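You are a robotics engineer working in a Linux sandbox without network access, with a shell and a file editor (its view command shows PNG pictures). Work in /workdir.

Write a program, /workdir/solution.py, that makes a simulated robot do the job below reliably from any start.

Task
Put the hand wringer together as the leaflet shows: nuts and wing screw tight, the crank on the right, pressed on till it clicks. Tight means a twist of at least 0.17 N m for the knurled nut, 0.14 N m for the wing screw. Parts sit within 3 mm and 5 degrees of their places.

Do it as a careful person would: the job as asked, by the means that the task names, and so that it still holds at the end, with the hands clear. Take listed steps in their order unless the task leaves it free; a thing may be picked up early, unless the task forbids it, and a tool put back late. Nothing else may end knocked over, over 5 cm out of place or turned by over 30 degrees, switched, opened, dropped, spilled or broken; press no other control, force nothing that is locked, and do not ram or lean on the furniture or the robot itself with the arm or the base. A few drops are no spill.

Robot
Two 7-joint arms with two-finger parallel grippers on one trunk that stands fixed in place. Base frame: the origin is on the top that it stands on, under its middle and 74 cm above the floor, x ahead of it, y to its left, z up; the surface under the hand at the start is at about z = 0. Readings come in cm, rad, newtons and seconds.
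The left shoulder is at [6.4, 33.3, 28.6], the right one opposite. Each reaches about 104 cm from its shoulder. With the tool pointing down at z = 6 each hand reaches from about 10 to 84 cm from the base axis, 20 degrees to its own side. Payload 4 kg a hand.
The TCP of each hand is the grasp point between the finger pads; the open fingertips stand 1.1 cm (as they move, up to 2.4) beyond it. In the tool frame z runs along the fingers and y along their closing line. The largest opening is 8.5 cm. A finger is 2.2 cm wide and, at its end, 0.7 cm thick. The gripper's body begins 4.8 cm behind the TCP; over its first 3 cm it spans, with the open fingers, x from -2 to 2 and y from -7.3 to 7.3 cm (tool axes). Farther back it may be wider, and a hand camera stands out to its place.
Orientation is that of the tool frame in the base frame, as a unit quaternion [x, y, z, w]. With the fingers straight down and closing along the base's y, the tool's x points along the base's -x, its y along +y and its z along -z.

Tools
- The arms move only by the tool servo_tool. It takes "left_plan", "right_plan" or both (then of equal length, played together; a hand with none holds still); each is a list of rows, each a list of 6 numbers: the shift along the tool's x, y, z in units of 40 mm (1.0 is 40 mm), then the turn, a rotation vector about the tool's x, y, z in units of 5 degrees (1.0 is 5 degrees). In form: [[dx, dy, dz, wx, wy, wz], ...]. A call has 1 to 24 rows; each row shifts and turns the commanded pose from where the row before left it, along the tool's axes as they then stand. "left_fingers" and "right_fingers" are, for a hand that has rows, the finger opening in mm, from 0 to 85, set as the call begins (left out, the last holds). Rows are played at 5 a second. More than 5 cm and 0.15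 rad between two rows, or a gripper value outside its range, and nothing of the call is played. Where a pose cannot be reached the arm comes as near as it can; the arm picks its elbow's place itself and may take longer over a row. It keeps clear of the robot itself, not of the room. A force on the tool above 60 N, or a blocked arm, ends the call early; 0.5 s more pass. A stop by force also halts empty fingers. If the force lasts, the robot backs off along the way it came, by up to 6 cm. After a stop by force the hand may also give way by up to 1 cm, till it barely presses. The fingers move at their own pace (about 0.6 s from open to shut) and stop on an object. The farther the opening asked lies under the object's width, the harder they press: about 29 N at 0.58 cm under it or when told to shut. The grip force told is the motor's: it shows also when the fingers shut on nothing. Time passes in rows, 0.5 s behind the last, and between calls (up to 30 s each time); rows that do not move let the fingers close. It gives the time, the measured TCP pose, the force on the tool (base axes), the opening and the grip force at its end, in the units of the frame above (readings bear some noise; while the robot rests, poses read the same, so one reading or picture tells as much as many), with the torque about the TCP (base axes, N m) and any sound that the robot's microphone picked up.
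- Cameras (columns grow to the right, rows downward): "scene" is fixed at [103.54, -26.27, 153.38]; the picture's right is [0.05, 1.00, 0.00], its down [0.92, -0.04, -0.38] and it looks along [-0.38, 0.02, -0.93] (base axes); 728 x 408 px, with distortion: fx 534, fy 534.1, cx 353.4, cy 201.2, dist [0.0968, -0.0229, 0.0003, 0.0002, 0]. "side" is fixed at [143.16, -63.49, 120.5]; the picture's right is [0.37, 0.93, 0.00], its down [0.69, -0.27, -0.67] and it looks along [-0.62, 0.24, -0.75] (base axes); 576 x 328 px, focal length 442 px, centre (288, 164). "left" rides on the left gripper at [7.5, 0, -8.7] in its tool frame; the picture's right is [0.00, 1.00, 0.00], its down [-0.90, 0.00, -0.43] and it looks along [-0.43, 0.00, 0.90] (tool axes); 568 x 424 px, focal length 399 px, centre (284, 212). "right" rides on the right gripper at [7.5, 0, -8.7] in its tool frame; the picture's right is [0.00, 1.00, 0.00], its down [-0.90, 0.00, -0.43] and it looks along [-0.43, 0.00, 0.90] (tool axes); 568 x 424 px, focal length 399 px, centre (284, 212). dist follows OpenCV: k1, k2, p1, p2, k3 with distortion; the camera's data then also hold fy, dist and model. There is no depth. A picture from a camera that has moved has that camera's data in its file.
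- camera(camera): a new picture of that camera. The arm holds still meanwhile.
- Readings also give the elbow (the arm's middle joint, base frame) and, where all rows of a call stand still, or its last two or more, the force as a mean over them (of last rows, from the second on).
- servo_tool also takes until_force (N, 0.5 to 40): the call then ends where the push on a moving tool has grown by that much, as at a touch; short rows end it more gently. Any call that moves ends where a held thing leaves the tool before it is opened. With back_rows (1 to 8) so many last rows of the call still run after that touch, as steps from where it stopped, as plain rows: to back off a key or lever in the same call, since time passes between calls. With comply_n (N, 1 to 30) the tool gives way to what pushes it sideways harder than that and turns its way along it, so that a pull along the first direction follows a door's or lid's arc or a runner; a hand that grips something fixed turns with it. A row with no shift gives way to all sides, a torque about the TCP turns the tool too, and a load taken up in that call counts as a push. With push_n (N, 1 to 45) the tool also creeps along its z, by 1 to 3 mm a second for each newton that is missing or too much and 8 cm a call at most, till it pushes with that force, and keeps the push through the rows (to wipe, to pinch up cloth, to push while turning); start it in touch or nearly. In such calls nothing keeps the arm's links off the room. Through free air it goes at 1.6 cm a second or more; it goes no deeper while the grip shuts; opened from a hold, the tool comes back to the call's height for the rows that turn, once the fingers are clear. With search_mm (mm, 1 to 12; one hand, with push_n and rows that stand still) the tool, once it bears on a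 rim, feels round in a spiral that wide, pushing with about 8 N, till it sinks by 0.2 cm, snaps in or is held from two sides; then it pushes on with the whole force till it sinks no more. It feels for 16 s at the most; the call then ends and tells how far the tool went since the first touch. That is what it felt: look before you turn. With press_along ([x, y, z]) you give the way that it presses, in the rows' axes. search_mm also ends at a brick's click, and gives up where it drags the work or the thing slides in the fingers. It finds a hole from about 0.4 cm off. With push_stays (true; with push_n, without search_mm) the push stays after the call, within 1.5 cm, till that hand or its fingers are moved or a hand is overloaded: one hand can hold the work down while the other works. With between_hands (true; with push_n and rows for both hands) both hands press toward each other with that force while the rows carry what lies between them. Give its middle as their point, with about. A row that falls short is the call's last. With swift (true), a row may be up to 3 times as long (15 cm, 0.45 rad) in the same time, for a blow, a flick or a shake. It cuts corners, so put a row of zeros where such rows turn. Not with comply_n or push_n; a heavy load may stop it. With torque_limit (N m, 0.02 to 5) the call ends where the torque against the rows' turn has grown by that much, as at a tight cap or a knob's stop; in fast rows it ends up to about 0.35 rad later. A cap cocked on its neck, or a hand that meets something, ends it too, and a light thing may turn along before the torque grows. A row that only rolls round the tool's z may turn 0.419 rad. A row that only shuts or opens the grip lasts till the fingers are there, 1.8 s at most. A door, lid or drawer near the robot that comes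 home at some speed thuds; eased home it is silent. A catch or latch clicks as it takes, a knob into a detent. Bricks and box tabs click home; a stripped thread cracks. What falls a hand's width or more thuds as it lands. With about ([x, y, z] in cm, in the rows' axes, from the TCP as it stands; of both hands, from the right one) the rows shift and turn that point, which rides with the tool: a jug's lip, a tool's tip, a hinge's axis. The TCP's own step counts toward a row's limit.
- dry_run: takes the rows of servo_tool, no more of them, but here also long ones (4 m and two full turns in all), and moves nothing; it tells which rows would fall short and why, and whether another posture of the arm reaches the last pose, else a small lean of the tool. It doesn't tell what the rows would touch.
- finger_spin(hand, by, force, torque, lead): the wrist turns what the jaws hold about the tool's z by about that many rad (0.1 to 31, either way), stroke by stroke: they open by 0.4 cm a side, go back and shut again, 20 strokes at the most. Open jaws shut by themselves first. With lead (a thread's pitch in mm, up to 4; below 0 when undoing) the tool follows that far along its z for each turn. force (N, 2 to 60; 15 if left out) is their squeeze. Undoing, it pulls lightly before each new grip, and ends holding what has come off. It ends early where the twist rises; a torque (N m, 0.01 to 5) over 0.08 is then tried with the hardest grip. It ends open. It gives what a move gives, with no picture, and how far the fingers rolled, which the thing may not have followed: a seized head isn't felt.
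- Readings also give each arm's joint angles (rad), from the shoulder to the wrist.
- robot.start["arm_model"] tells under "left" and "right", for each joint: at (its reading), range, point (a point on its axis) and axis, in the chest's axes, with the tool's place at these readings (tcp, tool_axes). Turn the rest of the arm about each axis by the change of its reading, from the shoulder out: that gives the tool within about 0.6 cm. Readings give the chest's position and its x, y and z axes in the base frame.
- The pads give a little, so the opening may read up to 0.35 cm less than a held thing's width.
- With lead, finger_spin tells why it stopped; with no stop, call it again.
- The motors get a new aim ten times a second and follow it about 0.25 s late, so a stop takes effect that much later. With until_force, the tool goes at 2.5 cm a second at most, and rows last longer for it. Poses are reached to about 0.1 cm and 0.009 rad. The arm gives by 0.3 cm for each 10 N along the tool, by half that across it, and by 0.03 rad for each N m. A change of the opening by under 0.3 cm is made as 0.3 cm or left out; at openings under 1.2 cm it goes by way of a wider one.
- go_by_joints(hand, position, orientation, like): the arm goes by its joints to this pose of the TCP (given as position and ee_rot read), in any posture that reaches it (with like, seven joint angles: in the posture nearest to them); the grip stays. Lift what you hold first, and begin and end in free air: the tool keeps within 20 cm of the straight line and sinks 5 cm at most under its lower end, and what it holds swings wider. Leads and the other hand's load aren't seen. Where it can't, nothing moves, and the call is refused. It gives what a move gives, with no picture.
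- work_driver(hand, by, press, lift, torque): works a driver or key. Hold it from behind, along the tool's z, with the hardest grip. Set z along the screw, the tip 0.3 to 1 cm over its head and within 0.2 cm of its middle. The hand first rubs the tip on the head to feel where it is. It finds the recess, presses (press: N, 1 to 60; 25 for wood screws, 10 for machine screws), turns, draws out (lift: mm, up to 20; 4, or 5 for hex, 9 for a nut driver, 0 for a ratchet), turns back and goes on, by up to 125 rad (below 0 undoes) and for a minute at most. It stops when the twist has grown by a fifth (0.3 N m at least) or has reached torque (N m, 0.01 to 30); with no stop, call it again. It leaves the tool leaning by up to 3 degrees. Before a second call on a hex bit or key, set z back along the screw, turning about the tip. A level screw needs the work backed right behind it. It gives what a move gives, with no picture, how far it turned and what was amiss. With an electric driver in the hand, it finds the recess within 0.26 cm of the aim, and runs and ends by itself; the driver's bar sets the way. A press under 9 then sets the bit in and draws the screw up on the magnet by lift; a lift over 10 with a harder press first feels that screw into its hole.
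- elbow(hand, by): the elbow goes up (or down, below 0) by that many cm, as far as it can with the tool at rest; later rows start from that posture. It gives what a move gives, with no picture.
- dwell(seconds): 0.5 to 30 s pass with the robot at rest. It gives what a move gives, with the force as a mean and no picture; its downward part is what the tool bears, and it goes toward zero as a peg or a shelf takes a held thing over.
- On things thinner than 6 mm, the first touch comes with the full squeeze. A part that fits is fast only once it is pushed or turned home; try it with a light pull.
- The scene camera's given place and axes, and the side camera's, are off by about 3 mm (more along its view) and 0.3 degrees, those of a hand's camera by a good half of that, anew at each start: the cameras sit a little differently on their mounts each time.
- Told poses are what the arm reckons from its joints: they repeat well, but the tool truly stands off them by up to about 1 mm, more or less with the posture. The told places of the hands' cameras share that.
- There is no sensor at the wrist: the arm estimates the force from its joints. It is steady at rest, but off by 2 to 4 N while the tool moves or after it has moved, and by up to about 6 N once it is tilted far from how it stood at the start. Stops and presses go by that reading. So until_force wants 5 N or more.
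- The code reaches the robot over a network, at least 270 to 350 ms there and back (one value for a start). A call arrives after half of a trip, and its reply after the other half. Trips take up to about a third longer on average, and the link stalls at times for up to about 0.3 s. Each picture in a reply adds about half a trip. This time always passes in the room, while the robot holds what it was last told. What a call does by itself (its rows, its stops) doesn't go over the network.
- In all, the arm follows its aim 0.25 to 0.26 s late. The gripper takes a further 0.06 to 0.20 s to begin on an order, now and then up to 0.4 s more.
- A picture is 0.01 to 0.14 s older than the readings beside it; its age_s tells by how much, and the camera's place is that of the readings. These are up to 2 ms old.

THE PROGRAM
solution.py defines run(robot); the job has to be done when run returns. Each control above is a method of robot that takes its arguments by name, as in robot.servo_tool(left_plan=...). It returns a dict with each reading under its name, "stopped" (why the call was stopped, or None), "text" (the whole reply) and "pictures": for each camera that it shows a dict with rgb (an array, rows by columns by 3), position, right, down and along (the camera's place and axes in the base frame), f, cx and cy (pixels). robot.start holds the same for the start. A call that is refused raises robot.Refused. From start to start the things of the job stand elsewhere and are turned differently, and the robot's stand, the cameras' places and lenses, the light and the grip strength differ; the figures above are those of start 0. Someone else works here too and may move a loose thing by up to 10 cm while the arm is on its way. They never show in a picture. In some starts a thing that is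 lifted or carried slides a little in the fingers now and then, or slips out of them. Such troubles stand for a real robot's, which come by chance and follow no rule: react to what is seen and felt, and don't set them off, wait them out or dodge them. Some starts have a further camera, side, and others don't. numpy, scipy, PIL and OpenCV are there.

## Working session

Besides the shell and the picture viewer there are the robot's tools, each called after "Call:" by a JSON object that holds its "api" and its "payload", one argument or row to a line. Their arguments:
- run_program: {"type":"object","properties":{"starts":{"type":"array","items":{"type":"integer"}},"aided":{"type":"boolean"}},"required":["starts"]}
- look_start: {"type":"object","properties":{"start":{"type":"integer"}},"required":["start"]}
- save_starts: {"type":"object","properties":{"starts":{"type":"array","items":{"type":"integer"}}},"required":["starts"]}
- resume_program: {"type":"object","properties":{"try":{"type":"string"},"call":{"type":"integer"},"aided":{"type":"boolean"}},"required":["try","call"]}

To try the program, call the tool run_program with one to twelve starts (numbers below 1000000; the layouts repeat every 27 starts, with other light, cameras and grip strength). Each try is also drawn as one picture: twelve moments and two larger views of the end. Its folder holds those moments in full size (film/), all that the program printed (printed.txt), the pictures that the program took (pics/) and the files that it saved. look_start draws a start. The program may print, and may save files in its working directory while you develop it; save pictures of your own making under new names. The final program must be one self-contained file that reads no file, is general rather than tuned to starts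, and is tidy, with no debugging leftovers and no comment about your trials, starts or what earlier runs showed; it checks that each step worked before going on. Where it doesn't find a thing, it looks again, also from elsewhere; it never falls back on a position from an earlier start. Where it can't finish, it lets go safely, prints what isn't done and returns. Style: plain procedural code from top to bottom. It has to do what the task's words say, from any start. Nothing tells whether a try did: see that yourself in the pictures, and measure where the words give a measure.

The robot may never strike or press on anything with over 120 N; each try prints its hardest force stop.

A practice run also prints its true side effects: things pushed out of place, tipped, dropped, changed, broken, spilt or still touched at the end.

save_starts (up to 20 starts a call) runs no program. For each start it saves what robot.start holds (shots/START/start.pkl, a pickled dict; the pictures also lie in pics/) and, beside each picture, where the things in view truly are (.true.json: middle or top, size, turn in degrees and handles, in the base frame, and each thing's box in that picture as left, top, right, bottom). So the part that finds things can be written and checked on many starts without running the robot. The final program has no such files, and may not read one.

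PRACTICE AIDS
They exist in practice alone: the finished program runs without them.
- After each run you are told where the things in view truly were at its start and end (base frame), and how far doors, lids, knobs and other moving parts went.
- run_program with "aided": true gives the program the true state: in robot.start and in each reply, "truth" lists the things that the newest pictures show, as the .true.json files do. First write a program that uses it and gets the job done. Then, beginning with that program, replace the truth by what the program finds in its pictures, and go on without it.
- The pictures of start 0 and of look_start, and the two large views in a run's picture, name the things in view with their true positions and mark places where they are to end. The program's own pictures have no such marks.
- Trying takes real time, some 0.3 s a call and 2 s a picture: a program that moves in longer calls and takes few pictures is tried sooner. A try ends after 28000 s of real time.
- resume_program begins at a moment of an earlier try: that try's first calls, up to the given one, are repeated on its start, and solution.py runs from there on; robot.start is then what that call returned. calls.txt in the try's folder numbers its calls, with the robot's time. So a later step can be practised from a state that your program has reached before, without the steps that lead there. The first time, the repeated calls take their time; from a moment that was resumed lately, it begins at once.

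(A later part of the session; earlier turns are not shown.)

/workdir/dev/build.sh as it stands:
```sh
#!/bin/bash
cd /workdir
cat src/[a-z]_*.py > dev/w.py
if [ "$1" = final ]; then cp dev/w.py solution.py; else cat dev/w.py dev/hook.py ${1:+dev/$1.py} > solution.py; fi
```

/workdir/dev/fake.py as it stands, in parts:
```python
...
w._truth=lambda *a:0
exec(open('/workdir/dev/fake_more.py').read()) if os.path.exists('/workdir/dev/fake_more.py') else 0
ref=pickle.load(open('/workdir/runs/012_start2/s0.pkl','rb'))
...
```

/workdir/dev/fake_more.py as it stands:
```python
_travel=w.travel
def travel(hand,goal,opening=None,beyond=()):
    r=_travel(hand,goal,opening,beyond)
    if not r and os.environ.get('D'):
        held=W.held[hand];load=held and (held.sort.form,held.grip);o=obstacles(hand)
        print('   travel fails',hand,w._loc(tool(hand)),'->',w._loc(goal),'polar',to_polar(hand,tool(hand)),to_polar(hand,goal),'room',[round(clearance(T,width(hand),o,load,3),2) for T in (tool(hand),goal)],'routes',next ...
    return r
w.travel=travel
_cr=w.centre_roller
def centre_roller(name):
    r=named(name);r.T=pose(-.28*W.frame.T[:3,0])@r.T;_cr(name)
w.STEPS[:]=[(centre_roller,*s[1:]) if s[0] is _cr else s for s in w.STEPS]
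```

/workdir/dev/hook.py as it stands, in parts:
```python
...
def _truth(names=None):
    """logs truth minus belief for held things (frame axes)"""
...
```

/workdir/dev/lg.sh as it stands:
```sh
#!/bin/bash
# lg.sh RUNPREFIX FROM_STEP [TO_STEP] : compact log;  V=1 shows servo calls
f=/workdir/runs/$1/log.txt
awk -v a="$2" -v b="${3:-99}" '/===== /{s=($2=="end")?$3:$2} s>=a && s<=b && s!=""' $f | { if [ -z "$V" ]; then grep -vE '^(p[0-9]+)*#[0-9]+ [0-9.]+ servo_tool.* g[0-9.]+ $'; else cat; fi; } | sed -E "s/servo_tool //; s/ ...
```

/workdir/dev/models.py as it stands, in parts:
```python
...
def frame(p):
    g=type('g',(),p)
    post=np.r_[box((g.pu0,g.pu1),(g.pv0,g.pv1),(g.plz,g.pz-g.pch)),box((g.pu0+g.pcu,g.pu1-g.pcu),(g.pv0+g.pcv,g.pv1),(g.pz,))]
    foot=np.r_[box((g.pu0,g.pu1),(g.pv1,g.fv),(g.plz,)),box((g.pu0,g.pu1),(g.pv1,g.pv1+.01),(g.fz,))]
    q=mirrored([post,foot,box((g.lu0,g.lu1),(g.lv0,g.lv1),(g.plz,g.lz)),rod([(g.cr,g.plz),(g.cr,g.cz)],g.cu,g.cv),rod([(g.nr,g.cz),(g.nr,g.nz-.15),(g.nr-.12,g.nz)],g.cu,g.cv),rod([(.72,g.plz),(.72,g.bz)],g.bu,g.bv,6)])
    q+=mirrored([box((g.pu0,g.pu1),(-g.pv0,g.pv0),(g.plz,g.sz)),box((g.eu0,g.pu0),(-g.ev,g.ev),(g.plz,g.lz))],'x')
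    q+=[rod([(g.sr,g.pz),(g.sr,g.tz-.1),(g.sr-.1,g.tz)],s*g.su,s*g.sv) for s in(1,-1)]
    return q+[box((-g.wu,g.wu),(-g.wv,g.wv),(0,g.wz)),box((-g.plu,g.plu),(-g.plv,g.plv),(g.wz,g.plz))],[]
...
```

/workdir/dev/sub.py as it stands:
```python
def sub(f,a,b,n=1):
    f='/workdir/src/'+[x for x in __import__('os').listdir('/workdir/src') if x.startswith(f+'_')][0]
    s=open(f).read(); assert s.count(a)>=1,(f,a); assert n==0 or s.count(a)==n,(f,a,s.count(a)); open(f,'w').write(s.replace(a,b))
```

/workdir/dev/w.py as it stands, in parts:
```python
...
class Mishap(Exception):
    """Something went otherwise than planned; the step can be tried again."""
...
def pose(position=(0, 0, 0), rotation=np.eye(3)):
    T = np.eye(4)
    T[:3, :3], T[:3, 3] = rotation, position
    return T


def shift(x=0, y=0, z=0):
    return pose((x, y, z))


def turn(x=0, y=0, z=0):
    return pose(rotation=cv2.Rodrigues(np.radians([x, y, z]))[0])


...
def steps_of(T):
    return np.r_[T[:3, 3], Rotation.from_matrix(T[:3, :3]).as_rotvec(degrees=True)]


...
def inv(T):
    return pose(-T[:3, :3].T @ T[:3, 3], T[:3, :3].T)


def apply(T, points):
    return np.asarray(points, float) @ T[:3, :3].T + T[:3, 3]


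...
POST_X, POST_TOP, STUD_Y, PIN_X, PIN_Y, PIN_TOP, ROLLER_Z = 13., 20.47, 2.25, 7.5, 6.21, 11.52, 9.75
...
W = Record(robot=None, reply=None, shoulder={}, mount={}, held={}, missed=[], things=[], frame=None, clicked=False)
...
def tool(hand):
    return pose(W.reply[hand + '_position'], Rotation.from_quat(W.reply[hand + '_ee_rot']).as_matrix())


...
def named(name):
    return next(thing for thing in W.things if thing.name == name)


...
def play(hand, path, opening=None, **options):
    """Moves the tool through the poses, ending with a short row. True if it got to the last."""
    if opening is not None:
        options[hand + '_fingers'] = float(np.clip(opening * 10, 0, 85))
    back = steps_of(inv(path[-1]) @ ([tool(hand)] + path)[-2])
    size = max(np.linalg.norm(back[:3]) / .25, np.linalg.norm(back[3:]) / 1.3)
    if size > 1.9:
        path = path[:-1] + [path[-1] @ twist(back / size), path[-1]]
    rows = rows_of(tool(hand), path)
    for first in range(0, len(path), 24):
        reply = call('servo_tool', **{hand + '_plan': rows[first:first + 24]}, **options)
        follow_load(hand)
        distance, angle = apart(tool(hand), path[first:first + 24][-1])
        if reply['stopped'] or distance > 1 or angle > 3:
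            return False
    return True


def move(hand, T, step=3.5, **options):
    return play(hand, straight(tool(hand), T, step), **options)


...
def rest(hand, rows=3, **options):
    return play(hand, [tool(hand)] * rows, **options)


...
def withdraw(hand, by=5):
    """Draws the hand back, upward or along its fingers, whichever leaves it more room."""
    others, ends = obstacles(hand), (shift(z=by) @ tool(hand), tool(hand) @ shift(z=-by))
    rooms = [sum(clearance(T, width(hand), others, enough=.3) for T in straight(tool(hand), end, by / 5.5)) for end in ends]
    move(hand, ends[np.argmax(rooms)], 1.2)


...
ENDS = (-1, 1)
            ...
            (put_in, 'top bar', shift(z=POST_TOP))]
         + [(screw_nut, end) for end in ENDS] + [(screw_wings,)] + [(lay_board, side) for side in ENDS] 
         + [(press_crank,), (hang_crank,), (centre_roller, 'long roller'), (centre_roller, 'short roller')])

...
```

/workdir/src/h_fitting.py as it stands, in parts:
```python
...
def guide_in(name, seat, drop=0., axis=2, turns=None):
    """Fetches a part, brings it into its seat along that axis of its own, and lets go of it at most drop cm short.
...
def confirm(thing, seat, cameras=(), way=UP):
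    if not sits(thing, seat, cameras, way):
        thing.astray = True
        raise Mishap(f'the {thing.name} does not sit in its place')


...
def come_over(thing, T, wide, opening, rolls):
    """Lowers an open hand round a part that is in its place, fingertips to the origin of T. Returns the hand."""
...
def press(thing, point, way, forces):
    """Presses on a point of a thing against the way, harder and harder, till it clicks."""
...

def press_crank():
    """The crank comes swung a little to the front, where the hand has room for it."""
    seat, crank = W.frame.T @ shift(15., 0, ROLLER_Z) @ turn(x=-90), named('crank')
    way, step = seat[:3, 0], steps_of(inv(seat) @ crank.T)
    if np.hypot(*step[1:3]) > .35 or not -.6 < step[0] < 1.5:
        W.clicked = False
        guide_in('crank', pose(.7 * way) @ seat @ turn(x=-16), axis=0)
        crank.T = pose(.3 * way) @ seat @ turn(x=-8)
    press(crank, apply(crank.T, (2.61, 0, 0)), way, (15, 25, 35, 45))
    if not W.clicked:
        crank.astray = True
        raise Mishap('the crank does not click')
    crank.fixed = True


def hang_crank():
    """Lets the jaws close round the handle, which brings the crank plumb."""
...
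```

Call:
{"api": "resume_program", "payload": {
  "try": "022_start4",
  "call": 666,
  "aided": true
}}

```text
start 4: the program ran to its end; ended at 1996 s after 70 calls; force stops 0; side effects: none; picture: runs/023_start4/film.png
truly, at the start (base frame, cm): drip pan middle [36.5, 5.5, 0.8], turned 138.0 degrees; bearing block middle [20.7, -24.8, 2.8], turned 124.0 degrees; bearing block middle [13.1, -27.1, 2.8], turned 122.0 degrees; long roller middle [67.3, -40.2, 2.2], turned -135.0 degrees; short roller middle [42.6, -15.4, 2.2], turned -135.0 degrees; pressure block middle [23.9, -17.7, 1.5], turned 116.0 degrees; pressure block middle [15.7, -12.3, 1.5], turned 129.0 degrees; coil spring middle [19.0, -20.3, 1.1], turned 166.0 degrees; coil spring middle [12.0, -16.6, 1.1], turned 149.0 degrees; pressure bar middle [55.6, -17.8, 0.8], turned 141.0 degrees; thrust pad middle [31.9, -11.6, 0.5], turned 115.0 degrees; top bar middle [78.8, -40.1, 1.0], turned 133.0 degrees; feed board middle [65.2, -47.7, 0.6], turned 134.0 degrees; feed board middle [44.3, -57.6, 0.6], turned 139.0 degrees; knurled nut middle [5.2, -24.4, 0.8], turned 150.0 degrees; knurled nut middle [20.2, 6.2, 0.8], turned 105.0 degrees
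truly, at the end (base frame, cm): drip pan middle [39.6, -31.0, 6.3], turned -45.0 degrees; bearing block middle [30.4, -21.9, 10.7], turned 135.0 degrees; bearing block middle [48.8, -40.2, 10.7], turned 135.0 degrees; long roller middle [38.7, -30.2, 9.7], turned -135.0 degrees; short roller middle [39.4, -30.9, 13.3], turned -135.0 degrees; pressure block middle [48.8, -40.3, 15.2], turned 135.0 degrees; pressure bar middle [39.6, -31.0, 18.5], turned 135.0 degrees; thrust pad middle [39.6, -31.0, 19.2], turned 129.0 degrees; top bar middle [39.6, -31.1, 21.5], turned 135.0 degrees; feed board middle [44.0, -26.7, 10.8], turned 135.0 degrees; feed board middle [35.2, -35.5, 10.8], turned 135.0 degrees; knurled nut middle [28.8, -23.5, 22.5], turned -85.0 degrees; knurled nut middle [50.4, -38.7, 22.5], turned 34.0 degrees; wing screw middle [39.6, -31.1, 22.4], turned -96.0 degrees; crank handle middle [26.2, -17.7, 6.3], turned -135.0 degrees; leaflet middle [35.3, -73.5, 13.3], turned 131.0 degrees
```

```bash
cd /workdir; V=1 C=230 dev/lg.sh 023_start4 17 | tail -52
```

```text
#690 1894.6 {left: 8, until_force: 7} [18.97 -2.61 7.99] [179.99 60.49 -90.15] F[0.3, 0.1, -2.5] w0.65 g41.1 stopped in row 6 (left hand): FORCE
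#691 1896.0 {left: 5, until_force: 7} [18.92 -2.61 7.96] [179.81 60.53 -90.26] F[0.1, 0.3, -2.5] w0.65 g40.9 stopped in row 3 (left hand): FORCE
#692 1906.7 {left: 3, push_n: 8, press_along: [0.0022039584957828004, 0.9999974289625274, -0.0005335122150554077], search_mm: 4} [16.9 -2.76 7.79] [177.85 59.58 -94. ] F[-1.8, 1.6, -1.6] w0.65 g40.7 the left tool went since the fi
 stop 0.0 short -0.85 [-0.85 -0.09 -0.21]
#693 1908.3 {left: 3, left_fingers: 13.799999999999999} [16.9 -2.76 7.79] [177.77 59.59 -93.93] F[-0.7, 0.6, -1.5] w1.4 g0.1 
#694 1910.3 {left: 6} [16.79 -7.1 10.28] [177.6 59.52 -94.15] F[1.1, 1.0, -2.1] w1.4 g0.1 
#696 1916.1 {left: 23} [41.6 -44.65 38.04] [180. -0.08 -139.97] F[1.2, -0.4, -1.0] w1.4 g0.0 
#698 1923.7 {right: 24, right_fingers: 0.0} [24.88 5.79 40.59] [-178.07 21.11 5.24] F[-1.4, 2.7, -0.6] w0.0 g32.5 
#699 1929.3 {right: 24, right_fingers: 0.0} [19.61 -2.77 25.74] [144.73 40.73 -71.25] F[-0.2, 1.8, 2.4] w0.0 g32.6 
#700 1932.9 {right: 14, right_fingers: 0.0} [22.49 0.01 10.16] [179.71 60.3 -15.19] F[0.9, 2.5, 1.2] w0.0 g33.4 
p701 on frame right [0.77 0.24] [-0.07 -0.07 0.04 0. 0.05 -0.01]
#702 1934.9 {right: 3} [21.83 -0.04 10.14] [179.44 60.22 -15.47] F[0.3, 2.7, 1.3] w0.0 g33.2 
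#703 1937.2 {right: 10, until_force: 5} [20.16 -0.08 10.16] [-179.7 59.99 -14.72] F[-1.7, 3.1, 0.8] w0.0 g33.2 stopped in row 8 (right hand): FORCE
#704 1938.7 {right: 5, until_force: 5} [20.14 -0.07 10.15] [-179.43 60.07 -14.45] F[-1.2, 3.8, 1.2] w0.0 g32.9 stopped in row 3 (right hand): FORCE
#705 1941.5 {right: 10, push_n: 15, press_along: [-0.4831350905552888, 0.2578691286910048, 0.8367102226830233]} [20.02 -0.11 10.18] [-179.57 59.67 -14.51] F[-9.8, 11.2, 2.4] w0.0 g33.6 
#706 1944.3 {right: 10, push_n: 25, press_along: [-0.4888173348015457, 0.25692224663702035, 0.8336957312955964]} [19.97 -0.11 10.17] [-179.64 59.42 -14.67] F[-17.9, 17.2, 5.5] w0.0 g32.0 
#707 1947.1 {right: 10, push_n: 35, press_along: [-0.49210708701053846, 0.25849240787656574, 0.8312714899382615]} [19.85 -0.15 10.24] [-179.66 59.12 -14.73] F[-26.3, 22.0, 6.6] w0.0 g32.4 heard: snap
#708 1948.7 {right: 4} [20.81 0.07 10.02] [179.03 60.83 -16.09] F[1.4, 2.2, 0.4] w0.0 g32.9 
===== 18 call 708 clock 1948.7 cpu 5 wall 391
#710 1952.2 {right: 11, right_fingers: 70.0} [21.23 -0.04 10.7 ] [-179.59 11.92 0.22] F[-0.3, 1.0, -0.7] w7.0 g0.0 
p711 on frame right [0.82 0.12] [-0.12 -0.08 -0.06 -0.03 0.05 0.01]
#712 1954.1 {right: 3} [21.1 -0.07 9.13] [179.77 11.92 0. ] F[-2.0, 0.5, 1.1] w7.0 g0.1 
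#713 1956.9 {right: 10, until_force: 7} [21.03 -0.1 4.66] [179.77 11.92 0. ] F[-1.2, 0.5, 0.2] w7.0 g0.1 
#714 1959.5 {right: 6, right_fingers: 19.0} [21.06 -0.1 4.64] [-179.92 12.31 -0.22] F[-1.0, 2.2, 0.5] w1.99 g1.5 
#715 1961.2 {right: 3, right_fingers: 40.0} [21.06 -0.1 4.63] [-179.92 12.31 -0.22] F[-1.0, 2.0, 0.5] w3.96 g0.1 
#716 1963.3 {right: 6} [21.04 -0.09 9.66] [179.97 12.26 -0.23] F[-1.7, 2.3, -0.9] w3.96 g0.0 
p717 on frame right [0.75 0.07] [-0.11 -0.07 0.01 0. 0.11 0.03]
 sits crank 0.67 0.86 short 0.54 [14.88 -0.04 9.71] [-90.63 -0.36 -0.33]
===== 19 long roller call 717 clock 1963.3 cpu 5 wall 413
#719 1970.2 {right: 24, right_fingers: 85.0} [-11.07 -6.02 27.83] [-167.61 38.19 -70.48] F[-2.3, 2.2, 1.9] w8.47 g0.1 
#720 1971.8 {right: 4, right_fingers: 85.0} [-12.16 -7.1 20.12] [-167.6 38.36 -70.4 ] F[-2.6, 2.4, 3.6] w8.47 g0.0 
p721 on frame right [0.94 0.14] [0.04 -0.08 0.03 -0.01 0.15 -0.05]
 roller -0.18 -0.08 9.76 [(np.float64(0.09), np.float64(0.27)), (np.float64(0.58), np.float64(-0.08)), (np.float64(0.89), np.float64(-0.18))]
 TRUE long roller [0.75 -0.01 9.67] off [-0.06 0.07 -0.09] tilt 90 yaw -135.0
#723 1978.4 {right: 24, right_fingers: 0.0} [-19. 0.03 10.76] [-179.92 44.62 179.87] F[-2.4, 0.4, 1.9] w0.0 g33.4 
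p724 on frame right [0.77 0.24] [0.17 -0.03 -0.01 -0.04 0.15 0.01]
#725 1980.3 {right: 3} [-18.34 -0.02 10.72] [-179.78 44.89 -179.84] F[-0.8, 1.5, 2.4] w0.0 g33.5 
#726 1982.1 {right: 5} [-17.25 0.02 10.71] [-179.78 44.27 179.86] F[3.7, -2.8, 4.3] w0.0 g31.6 
#727 1983.3 {right: 2} [-16.97 0.04 10.71] [179.67 44.5 179.7 ] F[5.2, -6.8, 2.3] w0.0 g31.7 
#728 1984.3 {right: 1} [-16.97 0.02 10.7 ] [179.97 44.77 -179.9 ] F[5.9, -8.3, 2.5] w0.0 g32.3 
#729 1985.3 {right: 1} [-16.97 0.01 10.7 ] [-179.64 44.82 -179.9 ] F[6.1, -9.7, 2.3] w0.0 g32.0 
#730 1986.7 {right: 3} [-18.14 -0.27 10.65] [-179.63 45.83 -179.53] F[-1.6, 2.2, 1.5] w0.0 g33.4 
#732 1993.0 {right: 24, right_fingers: 85.0} [-12.25 -7. 20.26] [-167.75 38.28 -70.63] F[-2.7, 1.5, 1.6] w8.52 g0.1 
p733 on frame right [0.96 0.14] [0.02 -0.1 0.04 0.02 0.13 -0.07]
 roller -0.14 -0.08 9.75 [(np.float64(0.74), np.float64(0.29)), (np.float64(0.82), np.float64(-0.14)), (np.float64(0.79), np.float64(-0.15))]
 TRUE long roller [1.31 -0.01 9.67] off [0.46 0.07 -0.08] tilt 90 yaw -135.0
===== 20 short roller call 733 clock 1993.0 cpu 7 wall 458
#735 1995.4 {right: 2, right_fingers: 85.0} [-12.18 -6.97 23.78] [-168.16 38.46 -70.92] F[-2.8, 1.9, 0.4] w8.52 g0.2 
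p736 on frame right [0.97 0.09] [0.05 -0.16 0.04 -0.02 0.09 -0.06]
 roller 0.25 -0.0 13.27 [(np.float64(0.87), np.float64(0.25)), (np.float64(0.77), np.float64(-0.09)), (np.float64(0.77), np.float64(-0.09))]
 TRUE short roller [0.33 -0.01 13.27] off [0.07 -0.01 -0. ] tilt 90 yaw -135.0
===== end 21 call 736
```

View /workdir/runs/023_start4/film.png

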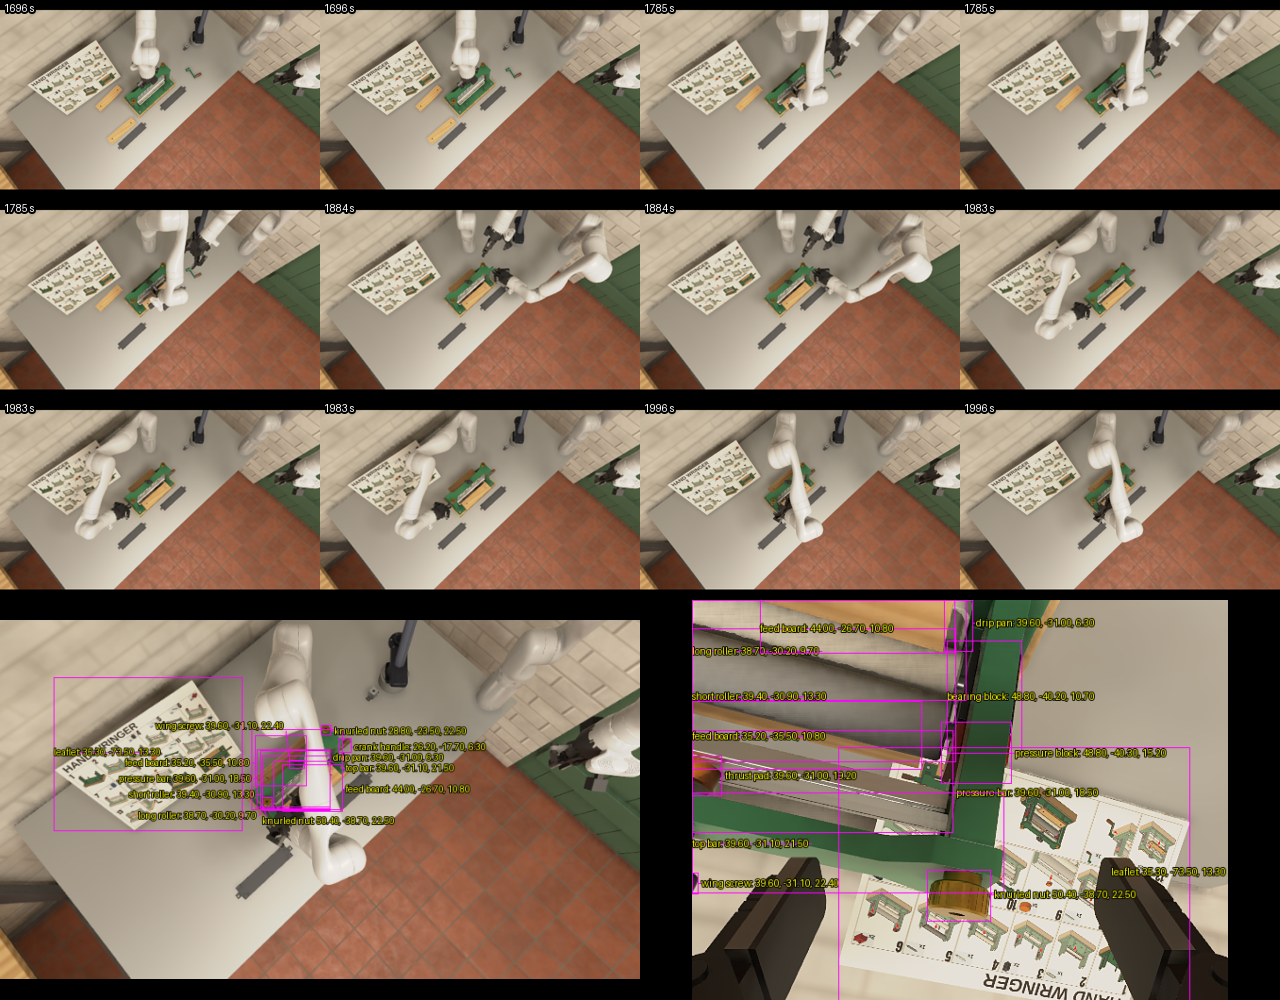

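```bash
cd /workdir/dev; python3 - <<'EOF'
import re
p='/workdir/src/h_fitting.py'; s=open(p).read()
i=s.index('def press_crank():')
s=s[:i]+'''def hang_crank(crank):
    """Takes the crank by its handle, which brings it plumb, and draws back the rollers that pressing has shoved aside."""
    hand = come_over(crank, W.frame.T @ shift(20.7, 0, ROLLER_Z - 7.4) @ turn(y=12), 1.9, 7., (0, 180))
    rest(hand, 6, opening=1.9)
    rest(hand, opening=1.3)
    start, way = tool(hand), W.frame.T[:3, 0]
    for by in (.2, .24, .28, .32):
        if (tool(hand) - start)[:3, 3] @ way < .16:
            move(hand, pose(by * way) @ start)
    rest(hand, opening=4)
    withdraw(hand)
    return hand


def press_crank():
    """The crank comes swung a little to the front, where the hand has room for it."""
    seat, crank = W.frame.T @ shift(15., 0, ROLLER_Z) @ turn(x=-90), named('crank')
    way, step = seat[:3, 0], steps_of(inv(seat) @ crank.T)
    if np.hypot(*step[1:3]) > .35 or not -.6 < step[0] < 1.5:
        W.clicked = False
        guide_in('crank', pose(.7 * way) @ seat @ turn(x=-16), axis=0)
        crank.T = pose(.3 * way) @ seat @ turn(x=-8)
    press(crank, apply(crank.T, (2.61, 0, 0)), way, (15, 25, 35, 45))
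    if not W.clicked:
        crank.astray = True
        raise Mishap('the crank does not click')
    hand, crank.T = hang_crank(crank), seat
    confirm(crank, seat, [hand], way)
    _truth(['long roller', 'short roller'])
    crank.fixed = True
'''
open(p,'w').write(s)
from sub import sub
sub('z', """ + [(lay_board, side) for side in ENDS] 
         + [(press_crank,), (hang_crank,), (centre_roller, 'long roller'), (centre_roller, 'short roller')])""", """ + [(lay_board, side) for side in ENDS] + [(press_crank,)])""")
s=open('fake_more.py').read(); s=s[:s.index('_cr=')]; open('fake_more.py','w').write(s)
EOF
cd ..; dev/build.sh x_a
for r in runs/01[3-9]_* runs/02*; do grep -B3 -H "MISHAP.*slipped" $r/log.txt 2>/dev/null | grep -E "servo_tool|MISHAP" | sed -E 's/runs\///; s/\/log.txt.//; s/servo_tool //; s/\] \[.*\] F\[[^]]*\]/]/' | cut -c1-150 | tail -40 | grep -B1 MISHAP | grep -v '^--'; done
```

```text
013_start2#135 257.7 {'left_plan': 24} [17.31  4.83 33.93] w2.18 g0.0 heard: thud, thud | stopped in row 24 (left hand): the held thing left the tool;
013_start2MISHAP the bearing block has slipped out of the fingers
013_start9#42 111.0 {'right_plan': 4} [ 34.61 -20.96   6.17] w4.96 g0.1 stopped in row 4 (right hand): the held thing left the tool; the commanded pos
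013_start9MISHAP the drip pan has slipped out of the fingers
015_start2#41 104.5 {'right_plan': 4} [ 33.22 -20.41   6.31] w5.17 g1.6 stopped in row 4 (right hand): the held thing left the tool; the commanded pos
015_start2MISHAP the drip pan has slipped out of the fingers
015_start2#210 381.4 {'right_plan': 4} [25.08  2.52  6.76] w2.24 g0.0 hardest press of base, trunk or arm so far: 60 N | stops so far: 1 | stopped in 
015_start2MISHAP the pressure block has slipped out of the fingers
015_start2#334 578.1 {'right_plan': 11} [21.98 -3.36 24.05] w1.05 g0.1 heard: thud | hardest press of base, trunk or arm so far: 60 N | stops so far: 
015_start2MISHAP the spring has slipped out of the fingers
015_start2#364 631.8 {'right_plan': 4} [26.46 -1.47  6.28] w0.82 g0.0 hardest press of base, trunk or arm so far: 60 N | stops so far: 1 | stopped in 
015_start2MISHAP the spring has slipped out of the fingers
015_start9#114 255.6 {'right_plan': 24} [-12.99  -0.73  34.11] w2.23 g0.1 heard: thud | stopped in row 24 (right hand): the held thing left the tool; 
015_start9MISHAP the bearing block has slipped out of the fingers
018_start2#79 176.3 {'right_plan': 7} [ 1.74 12.56 11.57] w2.18 g1.0 stopped in row 5 (right hand): the held thing left the tool; the commanded pose i
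018_start2MISHAP the bearing block has slipped out of the fingers
018_start5#95 218.7 {'right_plan': 24} [ 18.45 -36.19  10.71] w2.21 g0.1 heard: thud, thud | stopped in row 8 (right hand): the held thing left the to
018_start5MISHAP the bearing block has slipped out of the fingers
018_start9#311 644.6 {'right_plan': 9, 'until_force': 20} [39.52  1.81  7.19] w1.0 g0.1 stopped in row 9 (right hand): the held thing left the tool; t
018_start9MISHAP the spring has slipped out of the fingers
```

Call:
{"api": "resume_program", "payload": {
  "try": "023_start4",
  "call": 0,
  "aided": true
}}

```text
refused: call: 1 to 736 in that try
```

Call:
{"api": "resume_program", "payload": {
  "try": "022_start4",
  "call": 666,
  "aided": true
}}

```text
start 4: the program ran to its end; ended at 2006 s after 72 calls; force stops 0; side effects: none; picture: runs/024_start4/film.png
truly, at the start (base frame, cm): drip pan middle [36.5, 5.5, 0.8], turned 138.0 degrees; bearing block middle [20.7, -24.8, 2.8], turned 124.0 degrees; bearing block middle [13.1, -27.1, 2.8], turned 122.0 degrees; long roller middle [67.3, -40.2, 2.2], turned -135.0 degrees; short roller middle [42.6, -15.4, 2.2], turned -135.0 degrees; pressure block middle [23.9, -17.7, 1.5], turned 116.0 degrees; pressure block middle [15.7, -12.3, 1.5], turned 129.0 degrees; coil spring middle [19.0, -20.3, 1.1], turned 166.0 degrees; coil spring middle [12.0, -16.6, 1.1], turned 149.0 degrees; pressure bar middle [55.6, -17.8, 0.8], turned 141.0 degrees; thrust pad middle [31.9, -11.6, 0.5], turned 115.0 degrees; top bar middle [78.8, -40.1, 1.0], turned 133.0 degrees; feed board middle [65.2, -47.7, 0.6], turned 134.0 degrees; feed board middle [44.3, -57.6, 0.6], turned 139.0 degrees; knurled nut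 middle [5.2, -24.4, 0.8], turned 150.0 degrees; knurled nut middle [20.2, 6.2, 0.8], turned 105.0 degrees
truly, at the end (base frame, cm): drip pan middle [39.6, -31.0, 6.3], turned -45.0 degrees; bearing block middle [30.3, -21.9, 10.7], turned 135.0 degrees; bearing block middle [48.8, -40.2, 10.7], turned 135.0 degrees; long roller middle [38.9, -30.4, 9.7], turned -135.0 degrees; short roller middle [39.6, -31.1, 13.3], turned -135.0 degrees; pressure block middle [30.4, -21.9, 15.2], turned 135.0 degrees; pressure block middle [48.8, -40.2, 15.2], turned 135.0 degrees; pressure bar middle [39.6, -31.0, 18.5], turned 135.0 degrees; top bar middle [39.6, -31.1, 21.5], turned 135.0 degrees; feed board middle [44.0, -26.7, 10.8], turned 135.0 degrees; feed board middle [35.2, -35.5, 10.8], turned 135.0 degrees; knurled nut middle [28.8, -23.5, 22.5], turned -85.0 degrees; knurled nut middle [50.4, -38.7, 22.5], turned 34.0 degrees; wing screw middle [39.6, -31.1, 22.4], turned -96.0 degrees; crank handle middle [26.5, -17.7, 6.3], turned -135.0 degrees
```

```bash
cd /workdir; V=1 C=200 dev/lg.sh 024_start4 17 | grep -v "on frame" | cut -c1-190 | sed -E 's/press_along: \[[^]]*\]//' | tail -62
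```

```text
#670 1859.3 {left: 24, left_fingers: 85.0} [29.92 -8.1 9.91] [179.68 -12.75 -108.58] F[0.3, -0.8, -0.9] w8.52 g0.1 
#671 1860.5 {left: 2, left_fingers: 85.0} [30.68 -8.22 8.92] [-179.92 -13.81 -104.08] F[0.7, -0.7, -2.3] w8.52 g0.0 
p672 check crank 0.9 0.98 [-0.14 0.13 -0. -0. 0. -0.42]
#673 1862.4 {left: 3, left_fingers: 19.8} [30.47 -8.27 5.33] [179.87 -14.25 -103.44] F[1.1, -0.3, 0.0] w1.99 g0.1 
#674 1864.4 {left: 6, until_force: 7} [30.45 -8.27 2.92] [179.87 -14.25 -103.44] F[0.4, -0.4, -1.1] w1.99 g0.1 
#675 1866.0 {left: 3, left_fingers: 0.0} [30.45 -8.27 2.94] [179.87 -14.25 -103.44] F[0.2, -0.5, -0.4] w0.65 g41.5 
#676 1868.6 {left: 9, until_force: 20} [30.41 -8.34 7.06] [-180. -13.8 -103.49] F[0.8, -0.1, -3.1] w0.65 g41.0 
#678 1872.8 {left: 15} [25.23 -7.6 7.83] [-179.79 59.78 -89.76] F[1.1, 0.9, -2.7] w0.65 g40.7 
#679 1873.8 {left: 1} [25.25 -7.58 7.96] [-179.79 59.78 -89.76] F[0.8, 0.7, -2.3] w0.65 g41.1 
#680 1877.9 {left: 16, until_force: 9} [20.33 -2.64 7.9 ] [-179.79 59.78 -89.76] F[0.6, 1.0, -1.1] w0.65 g40.6 
#682 1884.1 {right: 24, right_fingers: 85.0} [15.34 4.51 30.81] [156.96 11.59 -68.9 ] F[0.7, 1.6, 0.6] w8.52 g0.0 
#683 1888.7 {right: 19, right_fingers: 85.0} [30.71 10.86 22.38] [153.34 37.72 5.48] F[0.5, 1.4, 0.3] w8.52 g0.0 
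 entry 2.0 hover 2.3 [left, right]
 in hand 2 0.76 0.76 [0.04 0.04 -0.01]
 error [-0.25 -0.18 -0.1 0.06 -0.07 0.14] 0.23
#686 1891.2 {left: 3} [20.09 -2.67 8.09] [179.33 59.79 -90.56] F[0.7, 0.3, -3.1] w0.65 g40.4 
#687 1892.2 {left: 1, until_force: 7} [19.78 -2.7 8.08] [179.33 59.79 -90.56] F[-0.1, -0.1, -2.2] w0.65 g40.7 
 in hand 2 0.76 0.76 [0.01 -0.1 0.05]
 error [0.03 -0.04 -0.01 0.16 -0.04 -0.31] 0.07
#690 1895.4 {left: 8, until_force: 7} [19. -2.68 8.05] [-179.83 60.22 -90.39] F[0.6, 0.8, -2.6] w0.65 g41.1 stopped in row 6 (left hand): FORCE
#691 1897.2 {left: 5, until_force: 7} [17.8 -2.72 8. ] [179.92 59.47 -89.26] F[-0.3, 3.5, -7.3] w0.65 g40.9 
 stop 0.0 short -0.02 [-0.02 -0.03 -0.12]
#692 1899.6 {left: 3, left_fingers: 13.799999999999999} [17.78 -2.71 7.99] [179.88 59.42 -89.34] F[0.5, 1.1, -3.0] w1.4 g0.1 
#693 1901.6 {left: 6} [17.78 -7.07 10.66] [179.96 59.4 -89.41] F[-0.2, 0.2, -2.6] w1.4 g0.0 
#695 1907.6 {left: 24} [41.63 -44.81 37.77] [179.75 0.25 -139.97] F[0.4, -0.6, -0.5] w1.4 g0.1 
#697 1913.6 {right: 24, right_fingers: 0.0} [28.13 8.87 37.06] [147.25 19.12 -17.02] F[0.3, 0.1, 0.5] w0.0 g33.5 the right forearm leant on something, up to 86 N | hardest press of base, tru
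#698 1914.8 {right: 2} [28.13 8.87 39.02] [147.25 19.12 -17.02] F[-0.6, 1.4, -1.1] w0.0 g33.1 hardest press of base, trunk or arm so far: 85 N | stops so far: 1
#700 1920.8 {right: 24} [13.18 -3.82 46.22] [167.74 10.6 -26.77] F[0.6, 1.5, -0.3] w0.0 g32.9 hardest press of base, trunk or arm so far: 85 N | stops so far: 1
#701 1926.4 {right: 24} [-1.89 22.15 46.73] [-175.38 -1.88 -163.38] F[0.1, 2.3, 1.0] w0.0 g33.4 hardest press of base, trunk or arm so far: 85 N | stops so far: 1
#702 1928.2 {right: 5} [-6.39 22.55 41.96] [-179.85 -0.03 -174.77] F[-1.2, -0.1, 1.7] w0.0 g33.5 hardest press of base, trunk or arm so far: 85 N | stops so far: 1
#704 1934.2 {left: 24, left_fingers: 0.0} [25.51 -26.87 23.6 ] [-149.49 3.54 100.86] F[-0.3, -0.1, -0.9] w0.0 g33.8 hardest press of base, trunk or arm so far: 85 N | stops so far: 1
#705 1940.0 {left: 24, left_fingers: 0.0} [22.37 0.1 10.08] [179.27 60.17 -15.57] F[-1.0, 0.7, -2.3] w0.0 g33.9 hardest press of base, trunk or arm so far: 85 N | stops so far: 1
#707 1941.9 {left: 3} [21.8 -0.43 10.09] [-179.72 59.81 -14.67] F[-0.8, -0.7, -1.7] w0.0 g33.6 hardest press of base, trunk or arm so far: 85 N | stops so far: 1
#708 1944.1 {left: 11, until_force: 5} [20.58 -0.38 10.12] [-179.72 59.81 -14.67] F[0.6, -0.9, -2.8] w0.0 g33.9 hardest press of base, trunk or arm so far: 85 N | stops so far: 1 | stopped i
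#709 1945.5 {left: 7, until_force: 5} [20.39 -0.39 10.11] [179.43 60.04 -15.41] F[-1.2, -0.1, -1.3] w0.0 g33.8 hardest press of base, trunk or arm so far: 85 N | stops so far: 1 | stopped in
#710 1947.0 {left: 6, until_force: 5} [20.26 -0.33 10.13] [179.4 59.78 -15.17] F[-0.4, 1.3, -0.7] w0.0 g33.8 hardest press of base, trunk or arm so far: 85 N | stops so far: 1 | stopped in r
#711 1949.8 {left: 10, push_n: 15, } [19.93 -0.28 10.15] [179.47 59.57 -15.47] F[-9.2, 10.9, 2.4] w0.0 g33.8 hardest
#712 1952.5 {left: 10, push_n: 25, } [19.75 -0.28 10.2 ] [179.58 59.37 -15.53] F[-15.8, 19.7, 5.0] w0.0 g31.4 heard:
#713 1954.1 {left: 4} [20.98 -0.42 10.05] [179.98 60.65 -14.4 ] F[-0.7, -0.1, -1.9] w0.0 g33.1 hardest press of base, trunk or arm so far: 85 N | stops so far: 1
#715 1961.0 {left: 24} [22.37 -19.92 40.01] [-144.52 19.92 72.09] F[0.1, -0.8, -1.0] w0.0 g33.8 hardest press of base, trunk or arm so far: 85 N | stops so far: 1
#716 1966.6 {left: 24} [36.3 -41.03 39.98] [-174.67 -7.55 -175.02] F[2.2, -0.6, 0.2] w0.0 g33.9 hardest press of base, trunk or arm so far: 85 N | stops so far: 1
#717 1969.4 {left: 10} [41.86 -44.66 37.91] [179.66 -0.21 -139.97] F[0.6, -0.8, -0.9] w0.0 g33.8 hardest press of base, trunk or arm so far: 85 N | stops so far: 1
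#719 1975.3 {right: 24, right_fingers: 70.0} [18.45 0. 29.03] [178.69 11.46 -13.41] F[-0.2, 0.3, 2.0] w7.0 g0.1 hardest press of base, trunk or arm so far: 85 N | stops so far: 1
#720 1977.7 {right: 8, right_fingers: 70.0} [21.16 0.07 10.7 ] [-179.76 11.99 0.05] F[-0.1, 0.1, 1.2] w7.0 g0.1 hardest press of base, trunk or arm so far: 85 N | stops so far: 1
#722 1979.6 {right: 3} [21.1 -0.06 9.1 ] [179.56 12.08 -0.13] F[-1.7, 0.7, 0.5] w7.0 g0.1 hardest press of base, trunk or arm so far: 85 N | stops so far: 1
#723 1982.4 {right: 10, until_force: 7} [21.03 -0.06 4.71] [-179.65 12.03 0.06] F[-0.7, 1.4, 1.2] w7.0 g0.0 hardest press of base, trunk or arm so far: 85 N | stops so far: 1
#724 1985.0 {right: 6, right_fingers: 19.0} [21.01 -0.09 4.62] [-179.76 11.99 0.05] F[-1.0, 1.6, 0.7] w1.99 g2.0 hardest press of base, trunk or arm so far: 85 N | stops so far: 1
#725 1986.6 {right: 3, right_fingers: 13.0} [21.01 -0.09 4.63] [-179.61 11.93 0.07] F[-0.8, 1.3, 0.6] w1.99 g38.2 hardest press of base, trunk or arm so far: 85 N | stops so far: 1
#726 1987.6 {right: 1} [21.03 -0.08 4.63] [-179.61 11.93 0.07] F[2.7, -0.7, 0.4] w1.99 g38.4 hardest press of base, trunk or arm so far: 85 N | stops so far: 1
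#727 1988.6 {right: 1} [21.17 -0.06 4.62] [-179.5 11.97 0.08] F[4.3, -3.2, 1.1] w1.99 g38.7 hardest press of base, trunk or arm so far: 85 N | stops so far: 1
#728 1989.6 {right: 1} [21.21 -0.06 4.62] [-179.54 12.08 0.08] F[5.8, -4.1, 1.3] w1.99 g38.7 hardest press of base, trunk or arm so far: 85 N | stops so far: 1
#729 1991.6 {right: 3, right_fingers: 40.0} [21.22 -0.08 4.62] [-179.65 12.03 0.06] F[-0.6, 1.1, 0.7] w4.04 g0.2 hardest press of base, trunk or arm so far: 85 N | stops so far: 1
#730 1993.7 {right: 6} [22.6 -0.15 9.57] [-179.91 12.05 0.04] F[-1.8, 0.2, -1.4] w4.04 g0.0 hardest press of base, trunk or arm so far: 85 N | stops so far: 1
 sits crank 0.29 0.75 short 0.31 [15.02 -0.09 9.74] [-90.37 -0.08 -0.35]
#733 1996.8 {right: 6, right_fingers: 85.0} [19.9 -3.64 22.29] [-169.96 17.13 -13.17] F[-1.9, 0.3, 0.5] w8.52 g0.1 hardest press of base, trunk or arm so far: 85 N | stops so far: 1
 sits crank 0.33 0.97 short 0.2 [15.02 0.02 9.78] [-90.19 0.08 -0.06]
#736 2003.8 {right: 24, right_fingers: 85.0} [20.73 -3.7 24.97] [162.16 -9.96 -163.76] F[-1.9, 0.3, 1.4] w8.52 g0.0 hardest press of base, trunk or arm so far: 85 N | stops so far: 1
#737 2005.0 {right: 2, right_fingers: 85.0} [20.72 -3.7 22.05] [162.24 -9.82 -163.79] F[-1.4, 0.7, 2.7] w8.52 g0.1 hardest press of base, trunk or arm so far: 85 N | stops so far: 1
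 sits crank 0.49 0.97 short 0.24 [14.97 0.03 9.78] [-90.05 -0.13 0.03]
 TRUE long roller [1.03 -0.01 9.67] off [-0.04 0.07 -0.09] tilt 90 yaw -135.0
 TRUE short roller [0.04 -0.01 13.27] off [0.05 -0. -0. ] tilt 90 yaw -135.0
===== end 18 call 738
```

```bash
cd /workdir; grep "#697" runs/024_start4/log.txt | cut -c1-700; grep -n "697\|696\|698" runs/024_start4/calls.txt | cut -c1-300; ls runs/024_start4/film; cat runs/024_start4/printed.txt | head; grep -h "leant\|leaned" runs/*/log.txt | sed -E "s/servo_tool //; s/\| hardest.*//" | cut -c1-220
```

```text
#697 1913.6 servo_tool {'right_plan': 24, 'right_fingers': 0.0} [28.13  8.87 37.06] [147.25  19.12 -17.02] F[0.3, 0.1, 0.5] w0.0 g33.5 the right forearm leant on something, up to 86 N | hardest press of base, trunk or arm so far: 85 N | stops so far: 1 | stopped in row 15 (right hand): the arm was blocked (forearm on something outside); the commanded pose is now the measured one
607:607 1696.0 s camera
696:696 1908.8 s dry_run
697:697 1913.6 s servo_tool
698:698 1914.8 s servo_tool
00_1850s.png
01_1850s.png
02_1850s.png
03_1950s.png
04_1950s.png
05_1950s.png
06_1950s.png
07_1950s.png
08_1950s.png
09_2006s.png
10_2006s.png
11_2006s.png
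#179 331.0 {'right_plan': 14, 'right_fingers': 85.0} [-3.32 20.72 40.12] [-148.18  -25.31 -146.86] F[0.8, 1.2, -1.9] w8.53 g0.0 the right upper arm leant on something, up to 61 N 
#201 376.7 {'right_plan': 14, 'right_fingers': 85.0} [-3.51 20.83 40.16] [-150.73  -21.09 -148.43] F[-0.5, 0.2, 0.2] w8.52 g0.1 the right upper arm leant on something, up to 86 N 
#603 1518.5 {'right_plan': 20, 'right_fingers': 85.0} [ 2.75  7.31 33.85] [145.44  -9.33 -46.38] F[0.4, 1.4, -0.2] w8.52 g0.0 the right upper arm leant on something, up to 47 N 
#697 1913.6 {'right_plan': 24, 'right_fingers': 0.0} [28.13  8.87 37.06] [147.25  19.12 -17.02] F[0.3, 0.1, 0.5] w0.0 g33.5 the right forearm leant on something, up to 86 N 
```

View /workdir/start0/pics/000_side.png

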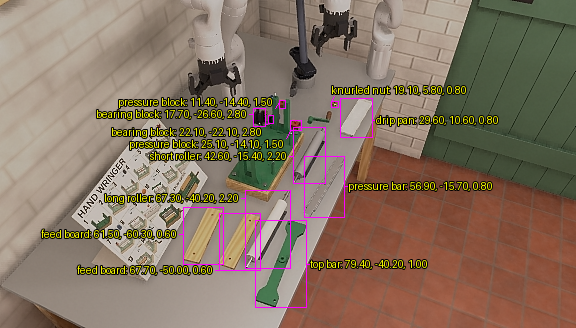

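```bash
cd /workdir; cp solution.py /tmp/sol_keep.py; cat > solution.py <<'EOF'
def run(robot):
    s = robot.start
    for k in s:
        if k not in ('pictures', 'arm_model', 'truth', 'text'): print(k, s[k])
    for c in ('scene', 'side'):
        try: robot.camera(camera=c)
        except Exception as e: print(e)
EOF
```

```text
(no output)
```

Call:
{"api": "resume_program", "payload": {
  "try": "024_start4",
  "call": 697
}}

```text
start 4: the program ran to its end; ended at 1915 s after 2 calls; force stops 0; side effects: none; picture: runs/025_start4/film.png
truly, at the start (base frame, cm): drip pan middle [36.5, 5.5, 0.8], turned 138.0 degrees; bearing block middle [20.7, -24.8, 2.8], turned 124.0 degrees; bearing block middle [13.1, -27.1, 2.8], turned 122.0 degrees; long roller middle [67.3, -40.2, 2.2], turned -135.0 degrees; short roller middle [42.6, -15.4, 2.2], turned -135.0 degrees; pressure block middle [23.9, -17.7, 1.5], turned 116.0 degrees; pressure block middle [15.7, -12.3, 1.5], turned 129.0 degrees; coil spring middle [19.0, -20.3, 1.1], turned 166.0 degrees; coil spring middle [12.0, -16.6, 1.1], turned 149.0 degrees; pressure bar middle [55.6, -17.8, 0.8], turned 141.0 degrees; thrust pad middle [31.9, -11.6, 0.5], turned 115.0 degrees; top bar middle [78.8, -40.1, 1.0], turned 133.0 degrees; feed board middle [65.2, -47.7, 0.6], turned 134.0 degrees; feed board middle [44.3, -57.6, 0.6], turned 139.0 degrees; knurled nut middle [5.2, -24.4, 0.8], turned 150.0 degrees; knurled nut middle [20.2, 6.2, 0.8], turned 105.0 degrees
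truly, at the end (base frame, cm): drip pan middle [39.6, -31.0, 6.3], turned -45.0 degrees; bearing block middle [30.4, -22.0, 10.7], turned 135.0 degrees; bearing block middle [48.9, -40.3, 10.7], turned 135.0 degrees; long roller middle [38.9, -30.4, 9.7], turned -135.0 degrees; short roller middle [39.7, -31.2, 13.3], turned -135.0 degrees; pressure block middle [30.4, -22.0, 15.2], turned 135.0 degrees; pressure block middle [48.8, -40.3, 15.2], turned 135.0 degrees; coil spring middle [30.4, -22.0, 16.6], turned 108.0 degrees; pressure bar middle [39.7, -31.1, 18.5], turned 135.0 degrees; top bar middle [39.6, -31.1, 21.5], turned 135.0 degrees; feed board middle [44.0, -26.7, 10.8], turned 135.0 degrees; feed board middle [35.2, -35.5, 10.8], turned 135.0 degrees; knurled nut middle [28.8, -23.5, 22.5], turned -85.0 degrees; knurled nut middle [50.4, -38.7, 22.5], turned 34.0 degrees; wing screw middle [39.6, -31.1, 22.4], turned -96.0 degrees; crank handle middle [26.5, -17.2, 6.1], turned -132.0 degrees
stopped stopped in row 15 (right hand): the arm was blocked (forearm on something outside); the commanded pose is now the measured one
clock 1913.6
left_position [41.86, 29.97, 37.8]
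left_ee_rot [0.999, -0.042, -0.003, 0.002]
left_ft_force [0.7, -0.7, -1.3]
left_moment [0.28, -0.15, 0.02]
left_width 1.4
left_finger_force 0.1
left_joint angles [-0.063, 0.119, -0.164, 1.506, 0.016, 1.524, -0.016]
left_elbow [10.8, 33.9, 70.4]
right_position [13.49, -17.53, 37.12]
right_ee_rot [0.447, 0.835, 0.156, 0.279]
right_ft_force [0.3, 0.1, 0.5]
right_moment [-0.04, 0.02, 0.04]
right_width 0.0
right_finger_force 33.0
right_joint angles [0.949, -0.464, -0.716, 2.068, 0.354, 1.456, 0.506]
right_elbow [-4.59, -49.0, 66.0]
right joints allow a turn about the tool's z of [5.061, -2.967]
the right forearm leant on something, up to 86 N 
chest position [-0.01, 0.01, 28.58]
chest axes [[1.0, 0.0, 0.0], [0.0, 1.0, 0.0], [0.0, 0.0, 1.0]]
hardest press of base, trunk or arm so far 85 N
stops so far 1
stopped in row 15 (right hand) the arm was blocked (forearm on something outside); the commanded pose is now the measured one
```

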